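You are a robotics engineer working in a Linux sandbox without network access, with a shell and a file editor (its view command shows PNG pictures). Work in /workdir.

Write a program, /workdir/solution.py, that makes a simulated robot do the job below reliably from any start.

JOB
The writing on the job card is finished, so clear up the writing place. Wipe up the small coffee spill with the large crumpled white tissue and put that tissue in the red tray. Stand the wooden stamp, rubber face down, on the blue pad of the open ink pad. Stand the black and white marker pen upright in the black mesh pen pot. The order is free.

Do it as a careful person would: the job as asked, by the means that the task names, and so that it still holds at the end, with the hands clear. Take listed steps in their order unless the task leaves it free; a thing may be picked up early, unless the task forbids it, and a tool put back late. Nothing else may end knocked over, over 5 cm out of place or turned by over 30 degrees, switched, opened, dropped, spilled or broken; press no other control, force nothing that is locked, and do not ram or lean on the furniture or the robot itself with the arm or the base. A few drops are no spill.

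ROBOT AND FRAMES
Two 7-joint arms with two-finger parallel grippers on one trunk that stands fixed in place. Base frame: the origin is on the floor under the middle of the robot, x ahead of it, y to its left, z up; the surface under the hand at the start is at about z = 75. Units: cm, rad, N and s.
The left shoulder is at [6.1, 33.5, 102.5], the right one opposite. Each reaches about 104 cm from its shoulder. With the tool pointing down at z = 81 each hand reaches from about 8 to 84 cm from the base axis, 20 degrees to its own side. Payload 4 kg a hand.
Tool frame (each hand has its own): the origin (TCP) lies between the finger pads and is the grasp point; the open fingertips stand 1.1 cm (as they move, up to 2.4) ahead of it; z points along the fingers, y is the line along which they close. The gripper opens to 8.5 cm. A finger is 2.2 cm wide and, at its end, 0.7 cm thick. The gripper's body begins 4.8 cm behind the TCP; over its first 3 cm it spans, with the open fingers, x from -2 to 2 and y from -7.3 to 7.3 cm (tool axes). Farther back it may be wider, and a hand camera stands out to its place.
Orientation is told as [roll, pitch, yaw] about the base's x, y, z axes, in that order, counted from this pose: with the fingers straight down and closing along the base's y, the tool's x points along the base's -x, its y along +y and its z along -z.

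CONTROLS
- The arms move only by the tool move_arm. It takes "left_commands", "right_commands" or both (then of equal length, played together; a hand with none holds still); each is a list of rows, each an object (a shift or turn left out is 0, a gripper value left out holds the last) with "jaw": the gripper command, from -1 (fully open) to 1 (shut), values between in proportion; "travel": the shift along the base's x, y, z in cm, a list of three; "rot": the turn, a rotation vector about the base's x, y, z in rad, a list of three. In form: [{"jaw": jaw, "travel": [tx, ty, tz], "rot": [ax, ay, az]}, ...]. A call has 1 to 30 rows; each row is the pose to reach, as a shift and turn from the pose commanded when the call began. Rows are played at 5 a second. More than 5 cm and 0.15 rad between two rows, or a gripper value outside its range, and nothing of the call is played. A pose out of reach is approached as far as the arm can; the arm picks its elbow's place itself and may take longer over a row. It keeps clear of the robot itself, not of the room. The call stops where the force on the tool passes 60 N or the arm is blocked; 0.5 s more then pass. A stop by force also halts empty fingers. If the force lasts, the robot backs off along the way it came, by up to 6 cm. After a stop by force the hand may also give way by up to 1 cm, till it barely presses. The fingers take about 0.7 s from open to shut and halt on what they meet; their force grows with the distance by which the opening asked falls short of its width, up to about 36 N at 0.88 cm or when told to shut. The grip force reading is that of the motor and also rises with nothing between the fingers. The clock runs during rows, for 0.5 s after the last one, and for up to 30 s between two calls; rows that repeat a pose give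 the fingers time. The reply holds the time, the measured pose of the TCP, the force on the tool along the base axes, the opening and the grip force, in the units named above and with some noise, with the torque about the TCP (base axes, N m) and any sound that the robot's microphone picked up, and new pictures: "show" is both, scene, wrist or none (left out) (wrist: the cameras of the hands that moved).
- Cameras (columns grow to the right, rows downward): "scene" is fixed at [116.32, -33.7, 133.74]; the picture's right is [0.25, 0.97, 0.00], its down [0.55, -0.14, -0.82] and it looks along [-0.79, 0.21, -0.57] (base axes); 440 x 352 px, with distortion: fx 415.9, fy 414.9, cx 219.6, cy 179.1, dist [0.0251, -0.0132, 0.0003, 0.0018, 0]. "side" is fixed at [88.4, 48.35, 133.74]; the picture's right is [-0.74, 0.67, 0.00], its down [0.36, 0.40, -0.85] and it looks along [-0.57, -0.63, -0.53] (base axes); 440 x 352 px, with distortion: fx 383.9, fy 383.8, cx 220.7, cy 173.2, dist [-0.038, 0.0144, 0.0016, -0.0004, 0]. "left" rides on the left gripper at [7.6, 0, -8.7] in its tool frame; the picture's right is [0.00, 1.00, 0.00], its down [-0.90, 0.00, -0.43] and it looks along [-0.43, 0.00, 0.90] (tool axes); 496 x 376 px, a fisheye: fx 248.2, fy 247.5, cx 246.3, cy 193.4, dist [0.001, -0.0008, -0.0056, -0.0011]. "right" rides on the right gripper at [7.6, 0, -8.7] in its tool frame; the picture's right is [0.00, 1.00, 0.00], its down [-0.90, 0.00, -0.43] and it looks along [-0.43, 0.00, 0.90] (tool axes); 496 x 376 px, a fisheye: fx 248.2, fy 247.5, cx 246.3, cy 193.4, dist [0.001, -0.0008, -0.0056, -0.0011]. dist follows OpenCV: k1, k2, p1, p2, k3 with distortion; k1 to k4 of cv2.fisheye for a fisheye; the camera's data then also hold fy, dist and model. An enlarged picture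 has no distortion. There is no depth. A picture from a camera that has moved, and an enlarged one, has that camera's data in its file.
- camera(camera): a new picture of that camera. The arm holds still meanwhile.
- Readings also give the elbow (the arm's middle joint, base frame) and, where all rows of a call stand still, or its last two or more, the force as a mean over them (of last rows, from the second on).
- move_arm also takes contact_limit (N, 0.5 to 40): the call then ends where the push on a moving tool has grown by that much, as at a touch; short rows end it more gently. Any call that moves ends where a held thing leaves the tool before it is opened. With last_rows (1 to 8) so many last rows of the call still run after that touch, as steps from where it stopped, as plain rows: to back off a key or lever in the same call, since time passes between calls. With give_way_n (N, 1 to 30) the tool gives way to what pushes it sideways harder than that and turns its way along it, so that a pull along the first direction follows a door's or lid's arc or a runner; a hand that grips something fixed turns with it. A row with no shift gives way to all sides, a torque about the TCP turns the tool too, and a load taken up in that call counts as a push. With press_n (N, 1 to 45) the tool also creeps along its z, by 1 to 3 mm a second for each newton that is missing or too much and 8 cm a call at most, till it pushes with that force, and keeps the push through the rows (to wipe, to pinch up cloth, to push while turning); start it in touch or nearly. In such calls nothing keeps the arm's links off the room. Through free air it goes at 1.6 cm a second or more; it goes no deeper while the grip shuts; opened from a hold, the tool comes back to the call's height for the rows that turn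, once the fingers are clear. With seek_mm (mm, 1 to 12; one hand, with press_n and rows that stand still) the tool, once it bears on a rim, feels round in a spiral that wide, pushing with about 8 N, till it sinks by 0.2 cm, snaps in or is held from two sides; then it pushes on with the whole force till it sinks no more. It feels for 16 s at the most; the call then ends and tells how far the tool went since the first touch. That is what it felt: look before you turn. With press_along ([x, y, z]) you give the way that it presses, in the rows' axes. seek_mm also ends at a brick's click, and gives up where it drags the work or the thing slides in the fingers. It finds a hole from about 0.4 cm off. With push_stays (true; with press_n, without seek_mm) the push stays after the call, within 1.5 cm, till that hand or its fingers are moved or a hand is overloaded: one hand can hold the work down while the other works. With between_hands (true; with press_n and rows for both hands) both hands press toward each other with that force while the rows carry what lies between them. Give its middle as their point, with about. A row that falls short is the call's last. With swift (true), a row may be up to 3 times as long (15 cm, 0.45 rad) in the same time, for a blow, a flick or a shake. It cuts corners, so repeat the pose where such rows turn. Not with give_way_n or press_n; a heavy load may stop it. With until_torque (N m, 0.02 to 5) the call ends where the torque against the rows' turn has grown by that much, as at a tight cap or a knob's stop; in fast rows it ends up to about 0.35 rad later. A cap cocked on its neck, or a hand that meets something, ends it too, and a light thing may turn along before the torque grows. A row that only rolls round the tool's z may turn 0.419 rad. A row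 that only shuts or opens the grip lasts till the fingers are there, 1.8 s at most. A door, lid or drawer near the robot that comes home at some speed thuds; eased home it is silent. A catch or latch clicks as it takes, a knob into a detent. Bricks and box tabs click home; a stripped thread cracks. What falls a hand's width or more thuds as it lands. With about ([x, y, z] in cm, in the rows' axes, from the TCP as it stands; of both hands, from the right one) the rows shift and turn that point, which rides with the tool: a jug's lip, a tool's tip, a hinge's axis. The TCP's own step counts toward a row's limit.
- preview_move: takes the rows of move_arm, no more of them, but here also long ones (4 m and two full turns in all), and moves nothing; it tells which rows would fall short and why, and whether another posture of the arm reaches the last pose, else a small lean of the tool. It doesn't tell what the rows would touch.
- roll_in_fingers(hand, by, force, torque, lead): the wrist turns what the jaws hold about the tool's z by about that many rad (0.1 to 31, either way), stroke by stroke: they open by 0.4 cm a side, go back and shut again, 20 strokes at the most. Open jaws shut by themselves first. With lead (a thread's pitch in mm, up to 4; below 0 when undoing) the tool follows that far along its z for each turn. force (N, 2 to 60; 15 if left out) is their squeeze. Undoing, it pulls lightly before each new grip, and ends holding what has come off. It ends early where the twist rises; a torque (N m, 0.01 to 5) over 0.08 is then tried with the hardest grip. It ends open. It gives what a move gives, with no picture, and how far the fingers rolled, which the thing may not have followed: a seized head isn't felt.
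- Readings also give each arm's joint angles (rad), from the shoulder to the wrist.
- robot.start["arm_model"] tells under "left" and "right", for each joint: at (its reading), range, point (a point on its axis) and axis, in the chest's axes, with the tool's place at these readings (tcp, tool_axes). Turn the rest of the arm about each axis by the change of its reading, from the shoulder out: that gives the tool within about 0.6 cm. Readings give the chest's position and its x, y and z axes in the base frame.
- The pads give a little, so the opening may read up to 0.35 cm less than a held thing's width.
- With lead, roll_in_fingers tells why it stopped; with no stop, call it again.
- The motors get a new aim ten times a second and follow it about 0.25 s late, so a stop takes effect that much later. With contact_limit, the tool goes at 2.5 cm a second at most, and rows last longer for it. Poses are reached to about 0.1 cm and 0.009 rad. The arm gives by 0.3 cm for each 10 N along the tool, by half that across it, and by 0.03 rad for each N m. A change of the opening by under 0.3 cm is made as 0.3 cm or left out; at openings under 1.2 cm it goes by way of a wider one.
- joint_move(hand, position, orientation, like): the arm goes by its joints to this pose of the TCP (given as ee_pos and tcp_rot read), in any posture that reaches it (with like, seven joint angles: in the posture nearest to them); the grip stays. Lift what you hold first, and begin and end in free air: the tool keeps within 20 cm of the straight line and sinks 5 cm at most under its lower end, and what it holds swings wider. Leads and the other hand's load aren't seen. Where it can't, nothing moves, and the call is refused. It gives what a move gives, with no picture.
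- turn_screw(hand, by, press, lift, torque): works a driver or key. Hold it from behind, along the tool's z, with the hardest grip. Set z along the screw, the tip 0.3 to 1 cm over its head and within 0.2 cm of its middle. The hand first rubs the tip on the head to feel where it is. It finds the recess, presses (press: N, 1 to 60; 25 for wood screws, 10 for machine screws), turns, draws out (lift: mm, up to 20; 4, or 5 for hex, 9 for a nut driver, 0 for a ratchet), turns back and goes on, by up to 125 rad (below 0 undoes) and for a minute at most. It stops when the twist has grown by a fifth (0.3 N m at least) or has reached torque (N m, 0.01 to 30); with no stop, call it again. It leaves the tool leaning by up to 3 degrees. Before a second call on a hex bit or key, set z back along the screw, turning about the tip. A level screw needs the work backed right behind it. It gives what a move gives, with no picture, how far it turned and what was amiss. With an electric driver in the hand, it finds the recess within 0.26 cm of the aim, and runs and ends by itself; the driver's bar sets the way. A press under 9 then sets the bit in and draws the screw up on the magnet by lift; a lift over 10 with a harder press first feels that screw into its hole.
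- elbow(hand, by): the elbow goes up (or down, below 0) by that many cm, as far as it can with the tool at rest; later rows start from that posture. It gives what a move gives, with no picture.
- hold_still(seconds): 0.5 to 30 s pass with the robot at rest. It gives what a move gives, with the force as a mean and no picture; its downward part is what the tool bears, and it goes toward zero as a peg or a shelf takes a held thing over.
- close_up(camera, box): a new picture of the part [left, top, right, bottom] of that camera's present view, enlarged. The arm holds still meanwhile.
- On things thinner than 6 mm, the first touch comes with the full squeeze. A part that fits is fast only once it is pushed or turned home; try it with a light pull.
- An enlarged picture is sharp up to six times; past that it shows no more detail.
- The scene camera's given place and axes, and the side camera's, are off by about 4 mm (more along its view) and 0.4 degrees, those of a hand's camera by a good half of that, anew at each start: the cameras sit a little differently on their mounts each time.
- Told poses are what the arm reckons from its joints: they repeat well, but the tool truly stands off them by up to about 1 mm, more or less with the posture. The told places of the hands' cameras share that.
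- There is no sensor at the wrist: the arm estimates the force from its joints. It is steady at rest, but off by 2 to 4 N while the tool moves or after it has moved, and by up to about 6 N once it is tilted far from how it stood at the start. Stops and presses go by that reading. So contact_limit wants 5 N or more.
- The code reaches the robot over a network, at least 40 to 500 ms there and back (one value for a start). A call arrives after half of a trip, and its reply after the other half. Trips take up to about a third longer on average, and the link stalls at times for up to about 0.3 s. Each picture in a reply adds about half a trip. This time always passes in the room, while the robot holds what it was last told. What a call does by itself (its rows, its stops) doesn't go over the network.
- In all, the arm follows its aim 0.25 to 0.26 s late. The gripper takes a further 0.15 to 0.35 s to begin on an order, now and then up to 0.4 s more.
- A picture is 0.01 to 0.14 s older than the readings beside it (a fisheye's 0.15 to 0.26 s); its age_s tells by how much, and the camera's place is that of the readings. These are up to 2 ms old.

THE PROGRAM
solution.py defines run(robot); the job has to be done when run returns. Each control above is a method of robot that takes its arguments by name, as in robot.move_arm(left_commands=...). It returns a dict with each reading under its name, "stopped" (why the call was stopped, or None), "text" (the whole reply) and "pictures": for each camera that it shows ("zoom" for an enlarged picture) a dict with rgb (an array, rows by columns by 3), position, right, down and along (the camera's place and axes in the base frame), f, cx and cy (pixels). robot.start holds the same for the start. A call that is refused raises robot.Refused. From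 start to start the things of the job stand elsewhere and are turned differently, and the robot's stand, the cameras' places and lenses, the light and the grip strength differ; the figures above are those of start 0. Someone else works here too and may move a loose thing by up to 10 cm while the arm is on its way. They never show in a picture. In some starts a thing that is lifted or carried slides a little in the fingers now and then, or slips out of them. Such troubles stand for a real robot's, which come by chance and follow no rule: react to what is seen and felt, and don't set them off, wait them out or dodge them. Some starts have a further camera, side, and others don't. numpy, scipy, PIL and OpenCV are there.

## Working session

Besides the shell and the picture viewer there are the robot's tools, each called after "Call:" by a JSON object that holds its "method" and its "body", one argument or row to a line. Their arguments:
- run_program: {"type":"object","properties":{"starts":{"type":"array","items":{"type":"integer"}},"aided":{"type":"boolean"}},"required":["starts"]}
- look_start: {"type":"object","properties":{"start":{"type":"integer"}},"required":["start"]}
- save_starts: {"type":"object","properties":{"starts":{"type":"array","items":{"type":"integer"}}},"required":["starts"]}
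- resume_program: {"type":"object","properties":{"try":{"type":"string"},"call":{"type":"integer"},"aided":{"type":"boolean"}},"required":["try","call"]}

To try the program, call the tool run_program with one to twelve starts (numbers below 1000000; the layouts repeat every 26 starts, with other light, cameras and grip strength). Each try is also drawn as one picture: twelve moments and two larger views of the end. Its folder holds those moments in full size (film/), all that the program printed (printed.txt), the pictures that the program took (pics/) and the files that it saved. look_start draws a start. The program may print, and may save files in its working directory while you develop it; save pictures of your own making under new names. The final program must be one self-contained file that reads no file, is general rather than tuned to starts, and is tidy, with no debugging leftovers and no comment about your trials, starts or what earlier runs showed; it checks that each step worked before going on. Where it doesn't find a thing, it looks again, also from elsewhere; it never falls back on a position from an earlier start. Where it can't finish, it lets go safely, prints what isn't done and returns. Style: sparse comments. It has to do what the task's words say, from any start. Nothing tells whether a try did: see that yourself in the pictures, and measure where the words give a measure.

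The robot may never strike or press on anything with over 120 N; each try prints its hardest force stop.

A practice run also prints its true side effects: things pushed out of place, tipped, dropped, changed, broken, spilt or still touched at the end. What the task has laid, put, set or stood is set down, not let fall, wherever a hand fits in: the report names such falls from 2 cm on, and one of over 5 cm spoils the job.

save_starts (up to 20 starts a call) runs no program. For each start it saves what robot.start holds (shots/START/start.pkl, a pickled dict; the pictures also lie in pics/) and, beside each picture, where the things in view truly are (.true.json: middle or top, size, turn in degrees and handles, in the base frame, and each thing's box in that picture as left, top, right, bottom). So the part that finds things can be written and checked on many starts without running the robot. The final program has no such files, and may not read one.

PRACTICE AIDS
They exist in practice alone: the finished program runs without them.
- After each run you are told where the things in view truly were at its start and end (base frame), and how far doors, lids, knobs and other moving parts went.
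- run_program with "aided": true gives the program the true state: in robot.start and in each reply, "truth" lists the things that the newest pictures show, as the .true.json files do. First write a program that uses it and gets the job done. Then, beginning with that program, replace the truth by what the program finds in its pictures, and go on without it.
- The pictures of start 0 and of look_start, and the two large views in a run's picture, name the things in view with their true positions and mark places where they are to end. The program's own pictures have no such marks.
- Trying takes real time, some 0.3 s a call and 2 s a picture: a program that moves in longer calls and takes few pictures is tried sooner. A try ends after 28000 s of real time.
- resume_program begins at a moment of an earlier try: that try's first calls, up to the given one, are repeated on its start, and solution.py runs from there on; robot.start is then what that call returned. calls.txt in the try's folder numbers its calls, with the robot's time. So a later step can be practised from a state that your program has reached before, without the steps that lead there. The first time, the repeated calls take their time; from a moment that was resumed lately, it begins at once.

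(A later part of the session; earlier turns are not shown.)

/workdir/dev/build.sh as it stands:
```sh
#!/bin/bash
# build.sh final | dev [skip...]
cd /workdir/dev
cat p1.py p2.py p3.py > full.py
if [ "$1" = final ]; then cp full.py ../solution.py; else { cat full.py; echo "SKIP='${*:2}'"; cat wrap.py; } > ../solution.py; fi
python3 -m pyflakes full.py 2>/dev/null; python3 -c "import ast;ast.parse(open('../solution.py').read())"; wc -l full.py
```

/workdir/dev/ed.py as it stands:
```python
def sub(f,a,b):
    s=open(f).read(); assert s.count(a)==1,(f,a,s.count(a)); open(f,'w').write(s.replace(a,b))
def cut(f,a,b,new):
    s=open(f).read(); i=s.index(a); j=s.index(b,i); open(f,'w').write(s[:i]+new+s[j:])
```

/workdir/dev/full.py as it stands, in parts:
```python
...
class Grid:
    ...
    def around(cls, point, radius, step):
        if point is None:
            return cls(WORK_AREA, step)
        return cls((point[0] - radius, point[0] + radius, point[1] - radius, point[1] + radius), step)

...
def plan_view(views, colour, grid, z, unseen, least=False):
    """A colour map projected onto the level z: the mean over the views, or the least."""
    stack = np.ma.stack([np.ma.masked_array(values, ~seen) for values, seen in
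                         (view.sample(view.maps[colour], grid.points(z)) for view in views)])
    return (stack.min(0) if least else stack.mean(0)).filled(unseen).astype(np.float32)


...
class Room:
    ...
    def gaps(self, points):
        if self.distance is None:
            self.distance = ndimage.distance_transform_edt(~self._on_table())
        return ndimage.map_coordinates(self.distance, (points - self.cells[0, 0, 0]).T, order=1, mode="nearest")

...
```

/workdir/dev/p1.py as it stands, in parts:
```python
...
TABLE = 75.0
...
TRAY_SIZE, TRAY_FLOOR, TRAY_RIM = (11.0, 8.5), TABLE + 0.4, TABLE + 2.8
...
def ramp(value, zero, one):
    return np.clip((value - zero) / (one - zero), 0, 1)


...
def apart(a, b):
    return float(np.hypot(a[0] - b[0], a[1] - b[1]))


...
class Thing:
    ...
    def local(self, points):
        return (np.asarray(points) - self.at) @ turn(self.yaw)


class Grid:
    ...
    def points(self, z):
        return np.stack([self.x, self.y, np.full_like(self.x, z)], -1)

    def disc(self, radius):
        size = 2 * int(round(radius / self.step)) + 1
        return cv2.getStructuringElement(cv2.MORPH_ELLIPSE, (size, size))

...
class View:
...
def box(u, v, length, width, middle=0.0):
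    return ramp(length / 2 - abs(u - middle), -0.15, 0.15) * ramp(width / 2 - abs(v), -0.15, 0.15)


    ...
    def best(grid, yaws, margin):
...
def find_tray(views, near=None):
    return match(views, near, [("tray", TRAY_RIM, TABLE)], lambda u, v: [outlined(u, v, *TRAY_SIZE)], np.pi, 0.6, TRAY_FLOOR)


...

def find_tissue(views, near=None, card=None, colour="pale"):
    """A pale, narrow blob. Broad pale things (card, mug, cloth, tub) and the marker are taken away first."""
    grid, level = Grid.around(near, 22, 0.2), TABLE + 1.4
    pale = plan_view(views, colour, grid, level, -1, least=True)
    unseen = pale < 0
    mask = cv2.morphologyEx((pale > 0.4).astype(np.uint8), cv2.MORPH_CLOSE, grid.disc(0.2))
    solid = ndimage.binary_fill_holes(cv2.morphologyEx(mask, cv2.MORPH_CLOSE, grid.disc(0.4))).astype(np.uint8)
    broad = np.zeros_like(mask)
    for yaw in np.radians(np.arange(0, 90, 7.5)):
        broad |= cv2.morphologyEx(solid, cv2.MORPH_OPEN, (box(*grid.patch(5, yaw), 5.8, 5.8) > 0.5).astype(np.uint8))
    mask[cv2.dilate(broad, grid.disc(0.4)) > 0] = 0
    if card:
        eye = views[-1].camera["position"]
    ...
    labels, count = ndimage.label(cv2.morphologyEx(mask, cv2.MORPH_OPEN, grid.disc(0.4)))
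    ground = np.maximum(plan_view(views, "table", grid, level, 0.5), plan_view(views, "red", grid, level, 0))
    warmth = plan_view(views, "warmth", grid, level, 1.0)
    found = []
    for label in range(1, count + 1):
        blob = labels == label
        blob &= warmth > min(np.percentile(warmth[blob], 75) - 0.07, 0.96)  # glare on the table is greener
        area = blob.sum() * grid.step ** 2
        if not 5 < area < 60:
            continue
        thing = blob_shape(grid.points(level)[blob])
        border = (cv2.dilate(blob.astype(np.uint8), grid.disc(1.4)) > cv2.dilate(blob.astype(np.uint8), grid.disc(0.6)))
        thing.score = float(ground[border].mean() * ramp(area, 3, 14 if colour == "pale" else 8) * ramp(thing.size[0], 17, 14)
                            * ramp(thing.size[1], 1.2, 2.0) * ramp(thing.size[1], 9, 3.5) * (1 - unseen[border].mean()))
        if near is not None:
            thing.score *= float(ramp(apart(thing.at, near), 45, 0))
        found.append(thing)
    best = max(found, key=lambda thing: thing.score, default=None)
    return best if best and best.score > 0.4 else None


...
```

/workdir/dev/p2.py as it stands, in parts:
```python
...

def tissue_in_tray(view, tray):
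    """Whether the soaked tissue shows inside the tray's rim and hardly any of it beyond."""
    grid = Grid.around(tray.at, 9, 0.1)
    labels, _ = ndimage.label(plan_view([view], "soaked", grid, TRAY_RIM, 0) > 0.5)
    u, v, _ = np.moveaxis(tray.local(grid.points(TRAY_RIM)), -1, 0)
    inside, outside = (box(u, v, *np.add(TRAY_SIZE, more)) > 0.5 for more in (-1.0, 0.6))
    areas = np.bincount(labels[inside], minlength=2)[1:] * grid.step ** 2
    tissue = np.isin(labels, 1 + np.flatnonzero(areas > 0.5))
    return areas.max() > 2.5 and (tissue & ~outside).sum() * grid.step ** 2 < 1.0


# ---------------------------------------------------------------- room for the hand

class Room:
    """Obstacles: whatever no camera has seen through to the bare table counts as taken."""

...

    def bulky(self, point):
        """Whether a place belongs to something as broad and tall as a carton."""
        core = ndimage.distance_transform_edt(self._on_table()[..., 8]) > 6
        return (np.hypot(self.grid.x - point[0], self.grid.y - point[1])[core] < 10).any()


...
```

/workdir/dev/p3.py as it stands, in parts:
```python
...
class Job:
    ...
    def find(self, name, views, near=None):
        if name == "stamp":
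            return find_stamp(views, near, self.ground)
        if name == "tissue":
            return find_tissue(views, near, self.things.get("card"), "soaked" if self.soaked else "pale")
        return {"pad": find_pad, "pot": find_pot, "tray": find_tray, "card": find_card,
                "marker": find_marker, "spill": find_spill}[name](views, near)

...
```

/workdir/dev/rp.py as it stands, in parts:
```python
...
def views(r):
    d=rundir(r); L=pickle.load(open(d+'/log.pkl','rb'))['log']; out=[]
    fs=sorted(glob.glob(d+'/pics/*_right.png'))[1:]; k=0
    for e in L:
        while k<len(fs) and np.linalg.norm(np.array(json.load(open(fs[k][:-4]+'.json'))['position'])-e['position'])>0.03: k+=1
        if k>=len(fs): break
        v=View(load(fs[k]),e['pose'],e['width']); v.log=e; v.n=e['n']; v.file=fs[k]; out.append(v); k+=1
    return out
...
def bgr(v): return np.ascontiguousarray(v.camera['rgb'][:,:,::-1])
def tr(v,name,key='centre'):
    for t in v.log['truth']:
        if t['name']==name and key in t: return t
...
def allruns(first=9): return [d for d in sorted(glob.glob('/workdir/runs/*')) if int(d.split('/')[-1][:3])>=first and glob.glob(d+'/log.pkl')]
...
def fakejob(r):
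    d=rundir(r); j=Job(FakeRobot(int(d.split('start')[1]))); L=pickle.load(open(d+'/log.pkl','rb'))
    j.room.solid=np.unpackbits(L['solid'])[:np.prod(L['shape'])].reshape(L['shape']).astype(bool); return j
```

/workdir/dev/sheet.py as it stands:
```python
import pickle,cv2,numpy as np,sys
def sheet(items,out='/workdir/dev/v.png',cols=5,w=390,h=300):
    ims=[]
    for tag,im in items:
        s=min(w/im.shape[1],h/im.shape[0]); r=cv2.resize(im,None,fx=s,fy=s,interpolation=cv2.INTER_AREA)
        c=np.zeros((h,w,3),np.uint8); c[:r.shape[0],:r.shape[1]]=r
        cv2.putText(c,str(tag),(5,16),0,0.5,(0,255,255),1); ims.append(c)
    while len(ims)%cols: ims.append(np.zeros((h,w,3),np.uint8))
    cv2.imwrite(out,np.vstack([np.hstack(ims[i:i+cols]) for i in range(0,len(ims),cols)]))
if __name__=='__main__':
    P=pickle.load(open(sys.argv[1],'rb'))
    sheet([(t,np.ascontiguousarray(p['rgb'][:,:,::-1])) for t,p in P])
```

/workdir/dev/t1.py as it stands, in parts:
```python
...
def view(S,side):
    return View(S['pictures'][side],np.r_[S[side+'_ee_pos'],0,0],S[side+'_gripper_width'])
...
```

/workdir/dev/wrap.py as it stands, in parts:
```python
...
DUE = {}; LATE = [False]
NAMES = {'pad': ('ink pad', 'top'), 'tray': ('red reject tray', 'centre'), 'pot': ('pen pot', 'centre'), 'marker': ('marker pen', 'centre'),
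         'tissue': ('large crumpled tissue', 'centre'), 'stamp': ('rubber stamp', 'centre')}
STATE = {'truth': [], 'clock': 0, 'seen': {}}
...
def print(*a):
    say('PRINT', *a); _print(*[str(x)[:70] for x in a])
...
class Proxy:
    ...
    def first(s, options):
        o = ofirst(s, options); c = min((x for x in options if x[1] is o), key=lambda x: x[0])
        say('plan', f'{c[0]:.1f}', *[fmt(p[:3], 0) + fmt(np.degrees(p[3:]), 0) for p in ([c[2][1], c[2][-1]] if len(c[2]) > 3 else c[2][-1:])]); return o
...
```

```bash
cd /workdir/dev && grep -v preview ../runs/037_start89/log.txt | sed -n '28,85p' | cut -c1-140; for s in 84 93; do echo; grep -B3 -A7 "  stop:" ../runs/037_start$s/log.txt | grep -v PRINT| cut -c1-150; done
```

```text
[82|30] find pot (37.9,-39.3,75.4) y0 s0.57   err (-0.1,-0.2)
[82|31] plan 0.0 (38,-39,85)(-90,-36)
[84|32] held_marker 36 free 8.8 -> 8.8 s2.74 True
[84|32] held marker w 1.68 foot (37.9,-36.6,87.3) tilt 0 T [38.1, -36.4, 93.9] tilt 87 foot [87.1, 100.7]
[84|32] find pot (37.9,-39.5,75.4) y0 s0.57   err (-0.1,-0.4)
[95|36] grip 2.7800000000000002 -> 2.76 at (37.91,-39.14,85.67)
[100|38] find pot (37.9,-39.3,75.4) y0 s0.56   err (-0.1,-0.2)
[100|38] CHECK marker_is_in_pot True {'centre': [38.1, -40.2, 82.1], 'tilt': 90, 'yaw': -94.0}
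[104|39] find spill (62.9,-10.1,75.0) y0 s1.00   
[104|40] plan 0.8 (52,3,78)(-191,30) (62,-10,79)(-180,0)
[110|41] find tissue (55.2,3.1,76.4) y168 s0.93  (10.0,2.5) err (0.1,0.0)
[112|42] find tissue (55.2,3.1,76.4) y167 s0.94  (9.9,2.6) err (0.1,0.0)
[118|45] grip 0 -> 0.15 at (51.48,4.01,78.01)
[147|53] plan 14.1 (63,-1,89)(-195,0)
[150|54] stain 0.38 (61.3,-10.3,75.0) 1.00
[176|61] plan 14.1 (63,-1,89)(-195,0)
[179|62] stain 0.00 (62.9,-10.1,75.0) 1.00
[179|63] plan 15.6 (61,-19,89)(-180,0)
[182|64] stain 0.00 (62.9,-10.1,75.0) 0.99
[182|65] plan 4.2 (54,-46,79)(-255,14)
[188|66] held tissue w 0.15 foot (63.8,-44.3,86.3) tilt 14 T [63.4, -43.1, 86.7] tilt None foot None
[188|66] find tray (54.3,-47.9,75.4) y106 s0.90   err (-0.1,0.2) -0d
[198|69] grip 4.0 -> 3.96 at (53.66,-45.57,78.62)
[201|70] in tray? False ([55.6, -42.9, 80.3], 'local', '(4.5,-2.6,4.9)', 'top', 82.8)
[203|71]   TRUTH moved tissue (55.6,-42.9,80.3) -> (52.8,-49.1,82.3) tilt None tcp [54.11, -47.34, 85.64]
[211|73]   TRUTH moved tissue (53.0,-49.1,75.8) -> (52.5,-50.1,75.9) tilt None tcp [54.09, -47.45, 78.14]
[214|74]   TRUTH moved tissue (52.5,-50.1,75.9) -> (55.1,-43.4,80.8) tilt None tcp [57.08, -41.06, 83.62]
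[214|74] in tray? True ([55.1, -43.4, 80.8], 'local', '(4.2,-2.0,5.4)', 'top', 82.8)
[216|75]   TRUTH moved tissue (55.1,-43.4,80.8) -> (51.2,-48.4,87.8) tilt None tcp [52.2, -45.8, 90.97]
[216|75] find tray (54.1,-47.9,75.4) y106 s0.94   err (-0.2,0.2) -0d
[216|75] in tray? False ([51.2, -48.4, 87.8], 'local', '(0.3,2.9,12.4)', 'top', 89.8)
[216|75] CHECK tissue_is_in_tray False {'centre': [51.2, -48.4, 87.8]}
[218|76]   TRUTH moved tissue (51.2,-48.4,87.8) -> (51.9,-49.2,98.8) tilt None tcp [52.86, -46.58, 102.02]
[218|76] find tissue None 
[225|77]   TRUTH moved tissue (51.9,-49.2,98.8) -> (45.6,-38.0,75.4) tilt None tcp [41.99, -39.97, 113.98]
[229|78] find tissue None 
[232|79] find tissue None 
[235|80] find tissue None 
[239|81] find tissue None 
[243|82] find tissue (81.3,-43.7,76.4) y-151 s0.65  (6.2,2.8) err (35.7,-5.7)
[243|83] plan 14.9 (79,-44,78)(-168,30) (54,-48,79)(-45,0)
[249|84] find tissue None 
[252|85] find tissue None 
[261|87] find tissue None 
[264|88] find tissue (41.2,-17.3,76.4) y86 s0.40  (9.7,5.8) err (-4.4,20.7)
[264|89] plan 5.1 (41,-21,78)(-94,30) (55,-49,80)(-45,0)
[270|90] find tissue None 
[274|91] find tissue None 
[280|93] find tissue None 
[284|94] find tissue (41.5,-13.5,76.4) y179 s0.50  (5.8,2.6) err (-4.1,24.5)
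[284|95] plan 6.1 (40,-14,78)(-181,15) (54,-48,79)(-60,0)
[292|96] find tissue None 
[295|97] find tissue None 
[305|99] find tissue None 
[308|100] find tissue (41.3,-17.3,76.4) y86 s0.40  (9.8,5.8) err (-4.3,20.7)
[308|101] plan 5.3 (41,-21,78)(-94,30) (55,-49,80)(-45,0)
[314|102] find tissue None 
[317|103] find tissue None 

[60|24] find marker (39.6,10.9,75.9) y90 s0.74   err (-0.4,-0.1) 0d
[66|27] grip 0 -> 1.68 at (39.55,8.03,77.61)
[67|29] plan 1.1 (28,-45,85)(-120,-45)
[68|30]   stop: stopped in row 4 (right hand): the held thing left the tool; the commanded pose  [39.46, 7.96, 90.53] [-0.2, 0.2, 0.7] 0.0
[74|33] find pot (27.6,-44.6,75.4) y0 s0.49   err (-0.2,-0.1)
[76|34] find pot (27.4,-44.6,75.4) y0 s0.42   err (-0.4,-0.1)
[76|34] CHECK marker_is_in_pot False {'centre': [39.8, 8.9, 75.9], 'tilt': 0, 'yaw': 91.0}
[80|35] find marker (39.6,8.7,75.9) y93 s0.79   err (-0.2,-0.2) 2d
[80|36] plan 4.2 (40,6,78)(-87,35) (28,-44,85)(-120,-55)
[83|37] find marker (39.4,8.7,75.9) y92 s0.86   err (-0.4,-0.2) 0d
[85|38] find marker (39.3,8.6,75.9) y92 s0.82   err (-0.5,-0.3) 0d
[91|41] grip 0 -> 1.68 at (39.44,5.47,77.75)
[92|43] plan 2.0 (28,-44,85)(-120,-55)
[93|44]   stop: stopped in row 1 (right hand): the held thing left the tool; the commanded pose  [39.52, 5.42, 81.53] [-0.7, -1.6, -0.3] 0.0
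[99|47] find pot (27.6,-44.6,75.4) y0 s0.51   err (-0.2,-0.1)
[101|48] find pot (27.5,-44.6,75.4) y0 s0.42   err (-0.3,-0.1)
[101|48] CHECK marker_is_in_pot False {'centre': [39.4, 8.3, 75.9], 'tilt': 0, 'yaw': 92.0}
[104|49] find marker (39.1,8.2,75.9) y92 s0.84   err (-0.3,-0.1) -0d
[104|50] plan 4.2 (39,5,78)(-88,35) (28,-44,85)(-120,-55)
[107|51] find marker (39.0,8.1,75.9) y92 s0.89   err (-0.4,-0.2) -0d

[60|24] find marker (44.9,11.1,75.9) y90 s0.81   err (-0.1,0.1) 0d
[66|27] grip 0 -> 1.68 at (44.89,8.15,77.64)
[67|29] plan 0.9 (57,-50,85)(-90,-45)
[69|30]   stop: stopped in row 7 (right hand): the held thing left the tool; the commanded pose  [44.95, 7.35, 98.53] [0.1, 2.4, 0.3] 0.0
[74|32] find pot (56.7,-50.2,75.4) y0 s0.50   err (0.0,0.0)
[76|33] find pot (56.7,-50.2,75.4) y0 s0.56   err (0.0,0.0)
[76|33] CHECK marker_is_in_pot False {'centre': [45.5, 8.5, 75.9], 'tilt': 0, 'yaw': 108.0}
[80|34] find marker (45.4,8.2,75.9) y107 s0.84   err (-0.1,-0.3) -1d
[80|35] plan 2.0 (46,5,78)(-73,45) (57,-50,85)(-75,-45)
[84|36] find marker (45.3,8.5,75.9) y107 s0.89   err (-0.2,0.0) -1d
[86|37] find marker (45.4,8.4,75.9) y107 s0.87   err (-0.1,-0.1) -1d
[92|40] grip 0 -> 1.68 at (46.26,5.68,77.68)
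[93|42] plan 1.0 (57,-50,85)(-75,-45)
[97|43]   stop: stopped in row 18 (right hand): the held thing left the tool; the commanded pose [51.89, -25.81, 98.78] [1.7, 2.4, 0.6] 0.0
[101|45] find pot (56.7,-50.2,75.4) y0 s0.51   err (0.0,0.0)
[103|46] find pot (56.7,-50.2,75.4) y0 s0.58   err (0.0,0.0)
[103|46] CHECK marker_is_in_pot False {'centre': [53.5, -29.4, 75.9], 'tilt': 0, 'yaw': 104.0}
[106|47] find marker (53.4,-29.6,75.9) y104 s0.90   err (-0.1,-0.2) 0d
[106|48] plan 3.9 (53,-26,78)(-255,45) (57,-50,86)(-120,-45)
[113|49] find marker (53.5,-29.7,75.9) y104 s0.89   err (-0.0,-0.3) 0d
```

```bash
cd /workdir/dev && cat > z1.py <<'E'
from rp import *
import sys
ims=[]
for a in sys.argv[1:]:
    r,ns=a.split(':'); ns=[int(n) for n in ns.split(',')]
    for v in views(r):
        if v.n in ns: ims.append((f"{r} {v.n}",bgr(v))); print(r,v.n,v.pose.round(2),round(v.log['width'],1))
sheet(ims,cols=3,w=496,h=376)
E
python3 z1.py 37_89:54,62,66,70,74,75,76,78,79
```

```text
37_89 54 [63.32 -0.85 88.98 -3.41 -0.  ] 0.1
37_89 62 [63.36 -0.87 89.02 -3.41 -0.  ] 0.1
37_89 66 [ 63.15 -41.94  89.63  -4.45   0.25] 0.1
37_89 70 [ 57.1  -41.09  83.63  -4.45   0.25] 4.0
37_89 74 [ 57.08 -41.06  83.62  -4.45   0.25] 3.6
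37_89 75 [ 52.2  -45.8   90.97  -3.93  -0.  ] 3.6
37_89 76 [ 52.86 -46.58 102.02  -3.93   0.  ] 3.6
37_89 78 [ 55.99 -13.99 111.98  -0.     0.  ] 3.6
37_89 79 [ 38.01   4.03 113.97  -0.     0.  ] 3.6
```

View /workdir/dev/v.png

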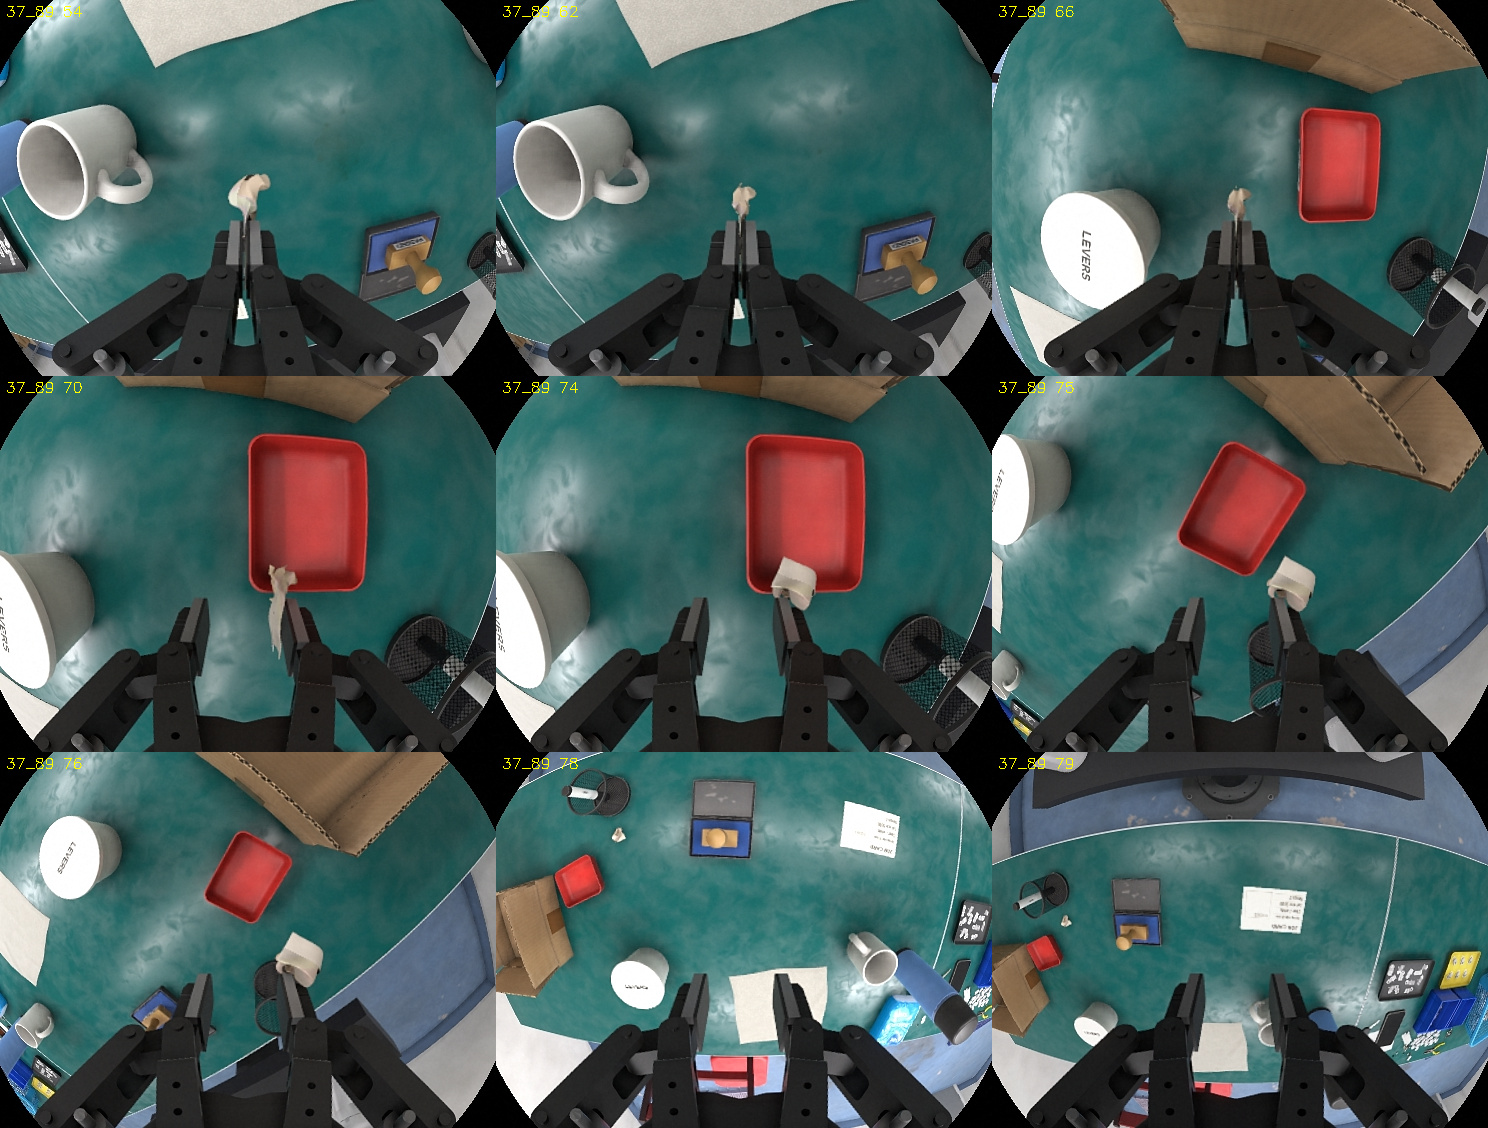

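```bash
cd /workdir/runs; for d in 02[0-9]* 03*; do [ -f $d/log.txt ] && grep -q "in tray?" $d/log.txt && echo -n "$d:$(grep 'in tray?' $d/log.txt | awk '{printf substr($4,1,1)}') "; done; echo; cd ../dev; cat > z4.py <<'E'
from rp import *
vs=views('37_89'); j=fakejob('37_89')
c=np.array([45.6,-38.0,75.4])
for v in vs:
    if v.n>=78 and v.n<92:
        g=Grid.around(c,4,0.1)
        a=[(plan_view([v],'soaked',g,z,0)>0.4).sum()*0.01 for z in (75.6,76.4)]
        print(v.n,v.pose[:3].round(),np.round(a,1))
for a,b in ((78,79),(79,80),(80,81),(81,82)):
    w=[v for v in vs if v.n in(a,b)]
    g=Grid.around(c,4,0.1)
    print(a,b,[(plan_view(w,'soaked',g,z,0,True)>0.4).sum()*0.01 for z in (75.4,75.8,76.4)])
print(j.room.gaps(np.array([[45.6,-38,75.5],[81.3,-43.7,75.5],[41.2,-17.3,75.5],[41.5,-13.5,75.5]])))
E
python3 z4.py
```

```text
023_start9:TF 024_start21:TT 024_start35:TT 024_start8:TT 025_start52:TT 025_start53:TT 025_start54:TT 025_start55:FTT 025_start56:FTT 025_start57:TT 025_start58:TT 025_start59:TT 025_start62:TT 025_start63:TT 025_start64:FTT 037_start84:TT 037_start85:TT 037_start86:TT 037_start87:TT 037_start88:TT 037_start89:FTF 037_start90:TT 037_start91:TT 037_start92:TT 037_start93:TT Traceback (most recent call last):
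  File "/workdir/dev/z4.py", line 2, in <module>
    vs=views('37_89'); j=fakejob('37_89')
                         ~~~~~~~^^^^^^^^^
  File "/workdir/dev/rp.py", line 40, in fakejob
    d=rundir(r); j=Job(FakeRobot(int(d.split('start')[1]))); L=pickle.load(open(d+'/log.pkl','rb'))
                       ~~~~~~~~~^^^^^^^^^^^^^^^^^^^^^^^^^^
  File "/workdir/dev/rp.py", line 38, in __init__
    def __init__(s,n): s.start=pickle.load(open(f'/workdir/shots/{n}/start.pkl','rb'))
                                           ~~~~^^^^^^^^^^^^^^^^^^^^^^^^^^^^^^^^^^^^^^
FileNotFoundError: [Errno 2] No such file or directory: '/workdir/shots/89/start.pkl'
```

```bash
cd /workdir/dev; sed -i "s#open(f'/workdir/shots/{n}/start.pkl'#open(f'/workdir/shots/{n%26}/start.pkl'#" rp.py; python3 z4.py; python3 z1.py 25_55:66,67,68,69,70,71,72 25_56:66,67,68,69,70,71,72,73,74 25_64:70,71,72,73,74,75,76,77,78 | cat; for s in 55 56 64; do grep -E "in tray|stain" ../runs/025_start$s/log.txt; done
```

```text
78 [ 56. -14. 112.] [5.3 5.1]
79 [ 38.   4. 114.] [5.7 5.4]
80 [ 30. -18. 110.] [0. 0.]
81 [ 60. -42. 112.] [5.  4.9]
82 [ 48. -20. 114.] [5.3 5.1]
84 [ 79. -44.  89.] [0. 0.]
85 [ 74. -44. 101.] [5.  4.8]
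86 [ 42. -40. 114.] [5.8 5.2]
87 [ 56. -14. 112.] [5.4 5.2]
88 [ 38.   4. 114.] [5.7 5.5]
90 [ 41. -21.  89.] [0. 0.]
91 [ 41. -19. 102.] [5.8 5.4]
78 79 [np.float64(4.99), np.float64(4.69), np.float64(3.97)]
79 80 [np.float64(5.67), np.float64(5.45), np.float64(5.05)]
80 81 [np.float64(5.04), np.float64(4.96), np.float64(4.91)]
81 82 [np.float64(4.16), np.float64(3.87), np.float64(3.1)]
[15.          6.38667569  0.          0.        ]
25_55 69 [ 59.48 -34.25  83.77  -4.7    0.  ] 3.5
25_55 70 [ 59.55 -38.28  90.98  -4.7    0.  ] 3.5
25_55 71 [ 35.19 -22.19  94.98  -4.45   0.  ] 3.5
25_55 72 [ 42.94 -44.64 100.94  -4.45   0.  ] 3.5
25_56 69 [ 62.07 -22.87  83.73  -3.93   0.  ] 3.5
25_56 70 [ 58.82 -31.49  91.    -1.31   0.  ] 3.5
25_56 71 [ 45.65 -17.16  94.97  -1.31   0.  ] 3.5
25_56 72 [ 45.78 -27.14 101.    -1.31   0.  ] 3.5
25_64 72 [ 60.63 -24.13  83.7   -2.88   0.  ] 4.0
25_64 76 [ 60.57 -24.13  83.75  -2.88   0.  ] 3.5
25_64 77 [ 64.02 -27.85  90.96  -2.88  -0.  ] 3.5
25_64 78 [ 39.87 -16.02  94.98  -2.88  -0.  ] 3.5
[119|51] stain 1.28 (63.0,-8.6,75.0) 1.00
[146|58] stain 0.00 (67.9,-9.9,75.0) 1.00
[149|59] stain 0.00 (67.9,-9.9,75.0) 1.00
[165|65] in tray? False ([57.6, -34.9, 80.7], 'local', '(5.7,3.3,5.3)', 'top', 84.3)
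[177|69] in tray? True ([56.8, -42.3, 75.8], 'local', '(-1.6,2.4,0.4)', 'top', 77.5)
[179|70] in tray? True ([56.8, -42.3, 75.8], 'local', '(-1.9,2.6,0.4)', 'top', 77.5)
[127|51] stain 0.17 (60.5,-2.1,75.0) 1.00
[155|58] stain 0.00 (63.0,-4.5,75.0) 1.00
[158|59] stain 0.00 (63.0,-4.5,75.0) 0.93
[174|65] in tray? False ([56.3, -28.2, 76.3], 'local', '(0.5,1.7,0.9)', 'top', 79.5)
[186|69] in tray? True ([56.6, -28.0, 75.6], 'local', '(0.7,1.4,0.2)', 'top', 76.8)
[191|70] in tray? True ([56.6, -28.0, 75.6], 'local', '(0.8,1.2,0.2)', 'top', 76.8)
[135|51] stain 2.70 (64.8,-11.0,75.0) 1.00
[162|58] stain 0.62 (68.1,-8.6,75.0) 1.00
[189|65] stain 0.00 (68.3,-9.6,75.0) 1.00
[192|66] stain 0.00 (68.3,-9.6,75.0) 1.00
[206|72] in tray? False ([62.0, -25.9, 81.0], 'local', '(-4.2,2.9,5.6)', 'top', 83.5)
[218|76] in tray? True ([66.6, -29.6, 75.8], 'local', '(-1.3,-2.2,0.4)', 'top', 76.9)
[220|77] in tray? True ([66.6, -29.6, 75.8], 'local', '(-1.5,-1.9,0.4)', 'top', 76.9)
```

```bash
cd /workdir/runs; for d in 02[3-9]* 03*; do [ -f $d/log.txt ] && grep -q "in tray?" $d/log.txt && echo "$d: $(grep 'in tray?' $d/log.txt | awk '{printf substr($4,1,1)}') $(grep '] stain' $d/log.txt | awk '{printf $3" "}')"; done
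```

```text
023_start9: TF 1.04 0.00 
024_start21: TT 3.45 0.00 0.00 
024_start35: TT 1.52 0.00 0.00 
024_start8: TT 2.69 0.00 0.00 
025_start52: TT 1.02 0.00 0.00 
025_start53: TT 4.32 0.00 0.00 
025_start54: TT 1.56 0.00 0.00 
025_start55: FTT 1.28 0.00 0.00 
025_start56: FTT 0.17 0.00 0.00 
025_start57: TT 6.90 2.04 0.00 0.00 
025_start58: TT 3.59 0.00 0.00 
025_start59: TT 0.21 0.00 0.00 
025_start62: TT 0.00 0.00 
025_start63: TT 0.33 0.00 0.00 
025_start64: FTT 2.70 0.62 0.00 0.00 
037_start84: TT 1.46 0.00 0.00 
037_start85: TT 0.32 0.00 0.00 
037_start86: TT 0.27 0.00 0.00 
037_start87: TT 0.00 0.00 0.00 
037_start88: TT 0.68 0.00 0.00 
037_start89: FTF 0.38 0.00 0.00 
037_start90: TT 0.01 0.00 
037_start91: TT 2.53 0.00 0.00 
037_start92: TT 0.40 0.00 0.00 
037_start93: TT 1.03 0.00 0.00 
```

```bash
cd /workdir/dev; python3 z1.py 25_55:51,58,61,65 25_64:51,58,65,68,72 >/dev/null; sed -n '48,70p' ../runs/037_start89/moves.txt | cut -c1-60,130-260 | head -30
```

```text
55 152.3 8 [59.77, -9.92, 83.84] [-0.001, -0.002, 2.878] [0.9] [0.3, -0.8, 0.1] 0.15 24.3 | right joints allow a turn about the tool's z of: [2.967, -4.363]
56 154.1 4 [59.79, -9.81, 78.81] [-0.001, -0.002, 2.878] [0.3] [-0.9, -0.6, 0.2] 0.15 23.4 | right joints allow a turn about the tool's z of: [2.967, -4.363]
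57 161.0 30 [59.82, -9.85, 78.77] [-0.004, 0.0, 2.878] [0.430.2, -1.7, 1.3] 0.15 23.8 | right joints allow a turn about the tool's z of: [2.967, -4.363]
58 167.8 30 [59.79, -9.88, 78.77] [-0.002, -0.002, 2.88] [0.9] [0.1, 0.3, 1.5] 0.15 23.0 | right joints allow a turn about the tool's z of: [2.967, -4.363]
59 174.6 30 [59.79, -9.8, 78.78] [-0.004, -0.002, 2.878] [0.] [-0.7, -0.9, 1.0] 0.15 24.0 | right joints allow a turn about the tool's z of: [2.967, -4.363]
60 175.9 3 [59.75, -9.8, 83.77] [-0.002, -0.002, 2.878] [0.4 [-0.3, -0.8, -0.1] 0.15 24.2 | right joints allow a turn about the tool's z of: [2.967, -4.363]
62 178.7 8 [63.36, -0.87, 89.02] [-0.002, -0.002, 2.878] [0.2] [-1.5, -0.3, -0.3] 0.15 24.4 | right joints allow a turn about the tool's z of: [2.618, -4.189]
64 182.3 11 [60.91, -19.06, 88.98] [0.002, -0.002, 3.142] [0 [-1.3, -0.3, -0.1] 0.15 23.9 | right joints allow a turn about the tool's z of: [3.316, -3.84]
66 187.7 20 [63.15, -41.94, 89.63] [-0.003, 0.249, 1.836] [07] [1.0, -0.7, 1.3] 0.15 23.9 | right joints allow a turn about the tool's z of: [2.443, -4.887]
67 190.0 6 [53.65, -45.51, 89.68] [-0.003, 0.249, 1.836] [0. [-0.6, -0.8, -0.1] 0.15 23.7 | right joints allow a turn about the tool's z of: [2.793, -5.061]
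68 195.4 23 [53.65, -45.58, 78.63] [-0.003, 0.249, 1.836] [0] [0.5, -0.1, 0.3] 0.15 24.2 | right joints allow a turn about the tool's z of: [2.793, -5.236]
69 197.8 5 [53.66, -45.57, 78.62] [-0.003, 0.249, 1.836] [0. [0.5, 0.0, 0.4] 3.96 0.0 | right joints allow a turn about the tool's z of: [2.793, -5.236]
70 200.6 10 [57.1, -41.09, 83.63] [-0.003, 0.249, 1.836] [0.] [-0.3, -1.2, 0.8] 3.96 0.1 | right joints allow a turn about the tool's z of: [2.618, -5.061]
71 202.8 6 [54.11, -47.34, 85.64] [-0.003, 0.248, 1.836] [0. [0.2, 1.6, 0.5] 3.96 0.0 | right joints allow a turn about the tool's z of: [2.793, -5.061]
72 206.6 15 [54.12, -47.41, 78.11] [-0.002, 0.25, 1.836] [0.] [0.7, -1.2, 0.7] 3.96 0.0 | right joints allow a turn about the tool's z of: [2.793, -5.061]
73 210.6 16 [54.09, -47.45, 78.14] [-0.002, 0.25, 1.838] [0.] [0.2, -1.4, 1.2] 3.57 0.1 | right joints allow a turn about the tool's z of: [2.793, -5.061]
74 213.6 11 [57.08, -41.06, 83.62] [-0.002, 0.248, 1.838] [052] [-1.0, -1.5, 0.8] 3.57 0.0 | right joints allow a turn about the tool's z of: [2.618, -5.061]
75 216.2 8 [52.2, -45.8, 90.97] [-0.005, -0.002, 2.356] [-0.7] [0.8, 0.0, 1.4] 3.57 0.0 | right joints allow a turn about the tool's z of: [3.491, -4.538]
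76 218.4 5 [52.86, -46.58, 102.02] [-0.005, 0.0, 2.355] [-0.2] [-0.2, -1.1, 0.2] 3.57 0.1 | right joints allow a turn about the tool's z of: [3.491, -4.363]
77 225.3 29 [41.99, -39.97, 113.98] [0.0, 0.0, -0.303] [-0.50.5, 0.3, 0.5] 3.57 0.1 | right joints allow a turn about the tool's z of: [6.109, -0.175]
78 228.6 11 [55.99, -13.99, 111.98] [-0.005, 0.002, -0.002] 91] [-1.0, -0.4, 0.7] 3.57 0.0 | right joints allow a turn about the tool's z of: [6.109, -0.524]
79 231.9 10 [38.01, 4.03, 113.97] [-0.005, 0.002, -0.002] [09] [0.4, -1.8, 0.1] 3.57 0.1 | right joints allow a turn about the tool's z of: [5.585, -1.222]
80 235.3 10 [29.94, -17.99, 109.96] [-0.002, -0.002, -0.602]44.39] [0.3, -1.3, 1.0] 3.57 0.1 | right joints allow a turn about the tool's z of: [5.061, -1.047]
```

View /workdir/dev/v.png

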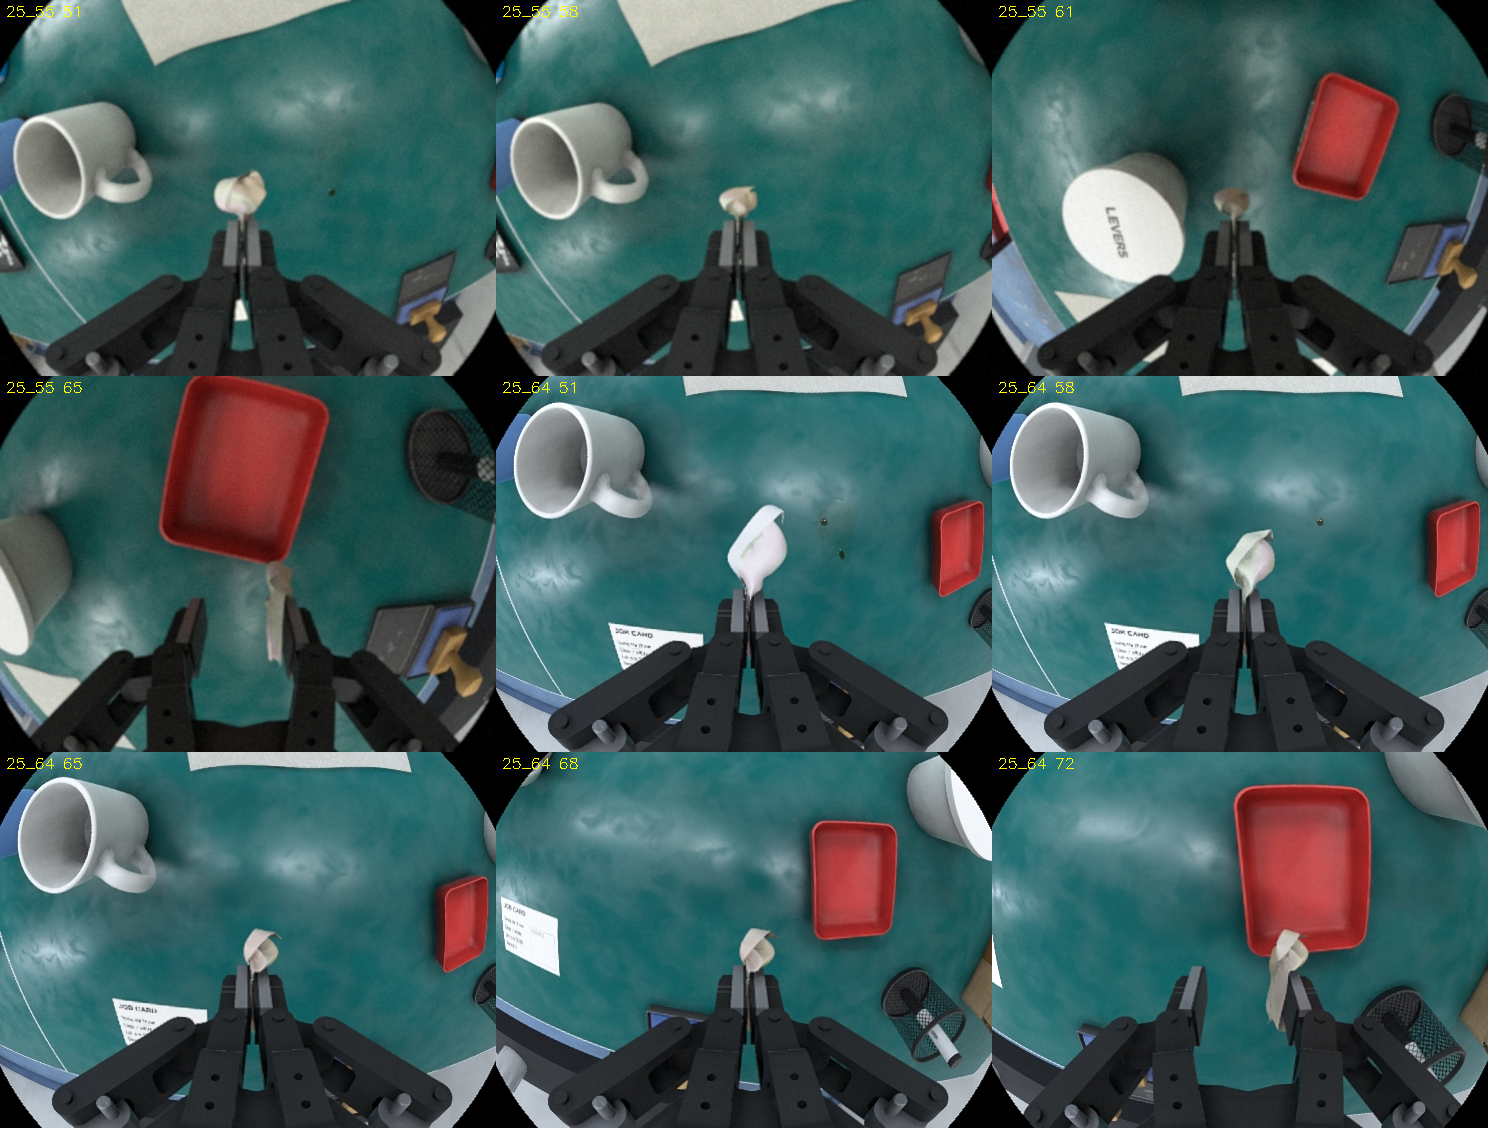

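```bash
cd /workdir/dev && cat > e2.py <<'E'
from ed import *
cut('p2.py','def tissue_in_tray(view, tray):','# ---------------------------------------------------------------- room for the hand','''def tissue_in_tray(view, tray):
    """Whether the soaked tissue shows inside the tray's rim, hardly any of it beyond and none of it at a finger."""
    grid = Grid.around(tray.at, 9, 0.1)
    soaked = plan_view([view], "soaked", grid, TRAY_RIM, -1)
    fingers = (soaked < 0) & (np.hypot(grid.x - view.pose[0], grid.y - view.pose[1]) < 8)
    labels, _ = ndimage.label(soaked > 0.5)
    u, v, _ = np.moveaxis(tray.local(grid.points(TRAY_RIM)), -1, 0)
    inside, outside = (box(u, v, *np.add(TRAY_SIZE, more)) > 0.5 for more in (-1.0, 0.6))
    areas = np.bincount(labels[inside], minlength=2)[1:] * grid.step ** 2
    tissue = np.isin(labels, 1 + np.flatnonzero(areas > 0.5))
    clinging = cv2.dilate(fingers.astype(np.uint8), grid.disc(0.4))[tissue].any()
    return areas.max() > 1.8 and (tissue & ~outside).sum() * grid.step ** 2 < 1.0 and not clinging


''')
sub('p2.py','''    def bulky(self, point):''','''    def in_plain_view(self, point, eye):
        """Whether nothing that stood on the table is at a place on it, or between it and the eye."""
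        foot = np.r_[point[:2], TABLE + 0.5]
        return self.gaps(foot + np.arange(12)[:, None] * (eye - foot) / (eye - foot)[2]).min() > 0.5

    def bulky(self, point):''')
sub('p1.py','''def find_tissue(views, near=None, card=None, colour="pale"):
    """A pale, narrow blob. Broad pale things (card, mug, cloth, tub) and the marker are taken away first."""
    grid, level = Grid.around(near, 22, 0.2), TABLE + 1.4
    pale = plan_view(views, colour, grid, level, -1, least=True)
''','''def tissue_blobs(views, near, card, soaked):
    """Pale, narrow blobs, the likeliest first. Broad pale things (card, mug, cloth, tub) and the marker are taken away."""
    scale = 0.55 if soaked else 1.0  # once wet, it may shrink to a wad
    grid, level = Grid.around(near, 22, 0.2), TABLE + 1.4 * scale
    pale = plan_view(views, "soaked" if soaked else "pale", grid, level, -1, least=True)
''')
sub('p1.py','''        if not 5 < area < 60:
''','''        if not 5 * scale ** 2 < area < 60:
''')
sub('p1.py','''ramp(area, 3, 14 if colour == "pale" else 8) * ramp(thing.size[0], 17, 14)
                            * ramp(thing.size[1], 1.2, 2.0) * ramp''','''ramp(area / scale ** 2, 3, 14) * ramp(thing.size[0], 17, 14)
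                            * ramp(thing.size[1] / scale, 1.2, 2.0) * ramp''')
sub('p1.py','''    best = max(found, key=lambda thing: thing.score, default=None)
    return best if best and best.score > 0.4 else None
''','''    return sorted((thing for thing in found if thing.score > 0.4), key=lambda thing: -thing.score)
''')
sub('p3.py','''            return find_tissue(views, near, self.things.get("card"), "soaked" if self.soaked else "pale")
''','''            return next((blob for blob in tissue_blobs(views, near, self.things.get("card"), self.soaked) if not self.soaked
                         or all(self.room.in_plain_view(blob.at, view.camera["position"]) for view in views)), None)
''')
E
python3 e2.py && ./build.sh dev && cat > z5.py <<'E'
from rp import *
import re
for d in allruns(23):
    log=open(d+'/log.txt').read()
    ns={int(m.group(1)):m.group(2) for m in re.finditer(r'\|(\d+)\] in tray\? (\w+)',log)}
    if not ns: continue
    out=[]
    for v in views(d):
        if v.n in ns:
            t=tr(v,'red reject tray'); m=tr(v,'large crumpled tissue')
            tray=find_tray([v],np.array(t['centre']))
            if not tray: out.append('notray'); tray=Thing(np.r_[t['centre'][:2],75.4],np.radians(t['yaw']))
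            out.append(f"{ns[v.n][0]}{str(tissue_in_tray(v,tray))[0]}{'in' if m and m['centre'][2]<77.5 else 'OUT'}({apart(tray.at,t['centre']):.1f})")
    print(d[-11:],*out,end='; ')
print()
j=fakejob('37_89'); j.soaked=True; vs=[v for v in views('37_89') if v.n>=78]
j.things['card']=Thing(np.array([45,11,75.]),np.radians(86))
c=np.array([45.6,-38.0,75.4])
for a,b in list(zip(vs,vs[1:]))[:10]:
    t=j.find('tissue',[a,b]); u=j.find('tissue',[b],c)
    f=lambda t: t and f'{t.at[:2].round(1)} {t.score:.2f} {np.round(t.size,1)}'
    print(a.n,b.n,f(t),'|',f(u))
E
python3 z5.py
```

```text
1285 full.py
/023_start9 TTin(0.3) FTin(0.2); 024_start21 TTin(0.1) TTin(0.1); 024_start35 TTin(0.3) TTin(0.4); /024_start8 TTin(0.1) TTin(0.2); 025_start52 TTin(0.2) TTin(0.4); 025_start53 TTin(0.3) TTin(0.3); 025_start54 TTin(0.1) TTin(0.2); 025_start55 FFOUT(0.3) TTin(0.3) TTin(0.3); 025_start56 notray FFin(0.0) TFin(0.1) TTin(0.1); 025_start57 TFin(0.2) TTin(0.2); 025_start58 TTin(0.4) TTin(0.4); 025_start59 TTin(0.1) TTin(0.2); 025_start62 TTin(0.1) TTin(0.1); 025_start63 notray TFin(0.0) TTin(0.1); 025_start64 FFOUT(0.3) TTin(0.3) TTin(0.3); 037_start84 TTin(0.4) TTin(0.4); 037_start85 TTin(0.1) TTin(0.1); 037_start86 notray TFin(0.0) TTin(0.1); 037_start87 TTin(0.2) TTin(0.2); 037_start88 TTin(0.2) TTin(0.1); 037_start89 FFOUT(0.2) TFOUT(0.2) FFOUT(0.3); 037_start90 TTin(0.1) TTin(0.1); 037_start91 TTin(0.2) TTin(0.3); 037_start92 TTin(0.3) TTin(0.1); 037_start93 TTin(0.1) TTin(0.1); 
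78 79 [ 46.5 -37.8] 1.00 [2.4 2.1] | [ 46.4 -38. ] 0.98 [2.6 2. ]
79 80 [ 46.4 -37.9] 1.00 [2.7 2. ] | None
80 81 [ 46.3 -38.1] 0.99 [2.2 1.9] | [ 46.3 -38.1] 0.97 [2.2 1.9]
81 82 [ 46.1 -38.1] 0.81 [2.2 1.8] | [ 46.  -37.7] 0.99 [2.4 2.3]
82 84 [ 46.  -37.7] 1.00 [2.4 2.3] | None
84 85 [ 46.4 -37.7] 0.99 [2.5 1.8] | [ 46.4 -37.7] 0.98 [2.5 1.8]
85 86 [ 46.3 -37.8] 0.65 [1.9 1.6] | [ 46.1 -38. ] 0.88 [2.2 1.8]
86 87 [ 46.4 -37.9] 0.83 [2.2 1.9] | [ 46.5 -37.7] 0.98 [2.3 2.4]
87 88 [ 46.3 -37.9] 1.00 [2.6 2.1] | [ 46.4 -37.9] 0.98 [2.6 2.1]
88 90 [ 46.4 -37.9] 1.00 [2.6 2.1] | None
```

```bash
cd /workdir/dev; for r in 025_start56 025_start57 025_start63 037_start86; do grep -E "in tray" ../runs/$r/log.txt | head -2 | cut -c1-100; done; python3 z1.py 25_56:65,69 25_57:$(grep -m1 "in tray" ../runs/025_start57/log.txt | sed 's/.*|\([0-9]*\)\].*/\1/') 25_63:$(grep -m1 "in tray" ../runs/025_start63/log.txt | sed 's/.*|\([0-9]*\)\].*/\1/') 37_86:$(grep -m1 "in tray" ../runs/037_start86/log.txt | sed 's/.*|\([0-9]*\)\].*/\1/')  37_84:$(grep -m1 "in tray" ../runs/037_start84/log.txt | sed 's/.*|\([0-9]*\)\].*/\1/')
```

```text
[174|65] in tray? False ([56.3, -28.2, 76.3], 'local', '(0.5,1.7,0.9)', 'top', 79.5)
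[186|69] in tray? True ([56.6, -28.0, 75.6], 'local', '(0.7,1.4,0.2)', 'top', 76.8)
[384|121] in tray? True ([54.5, -24.1, 76.1], 'local', '(-0.5,-1.4,0.7)', 'top', 78.5)
[387|122] in tray? True ([54.5, -24.1, 76.1], 'local', '(-0.4,-1.8,0.7)', 'top', 78.5)
[196|65] in tray? True ([53.0, -48.2, 76.1], 'local', '(0.3,1.2,0.7)', 'top', 78.9)
[198|66] in tray? True ([53.0, -48.2, 76.1], 'local', '(0.4,1.2,0.7)', 'top', 78.9)
[164|68] in tray? True ([39.9, -20.0, 75.6], 'local', '(-1.4,0.4,0.2)', 'top', 76.3)
[166|69] in tray? True ([39.9, -20.0, 75.6], 'local', '(-1.2,0.1,0.2)', 'top', 76.3)
25_56 65 [ 62.01 -22.84  83.74  -3.93   0.  ] 4.0
25_56 69 [ 62.07 -22.87  83.73  -3.93   0.  ] 3.5
25_57 121 [ 59.97 -23.32  83.75  -1.31  -0.  ] 4.0
25_63 65 [ 5.473e+01 -4.124e+01  8.372e+01 -3.400e+00  1.000e-02] 4.1
37_86 68 [ 35.5  -15.57  83.74  -2.35  -0.  ] 3.9
37_84 96 [ 4.757e+01 -3.946e+01  8.374e+01 -2.610e+00 -1.000e-02] 4.0
```

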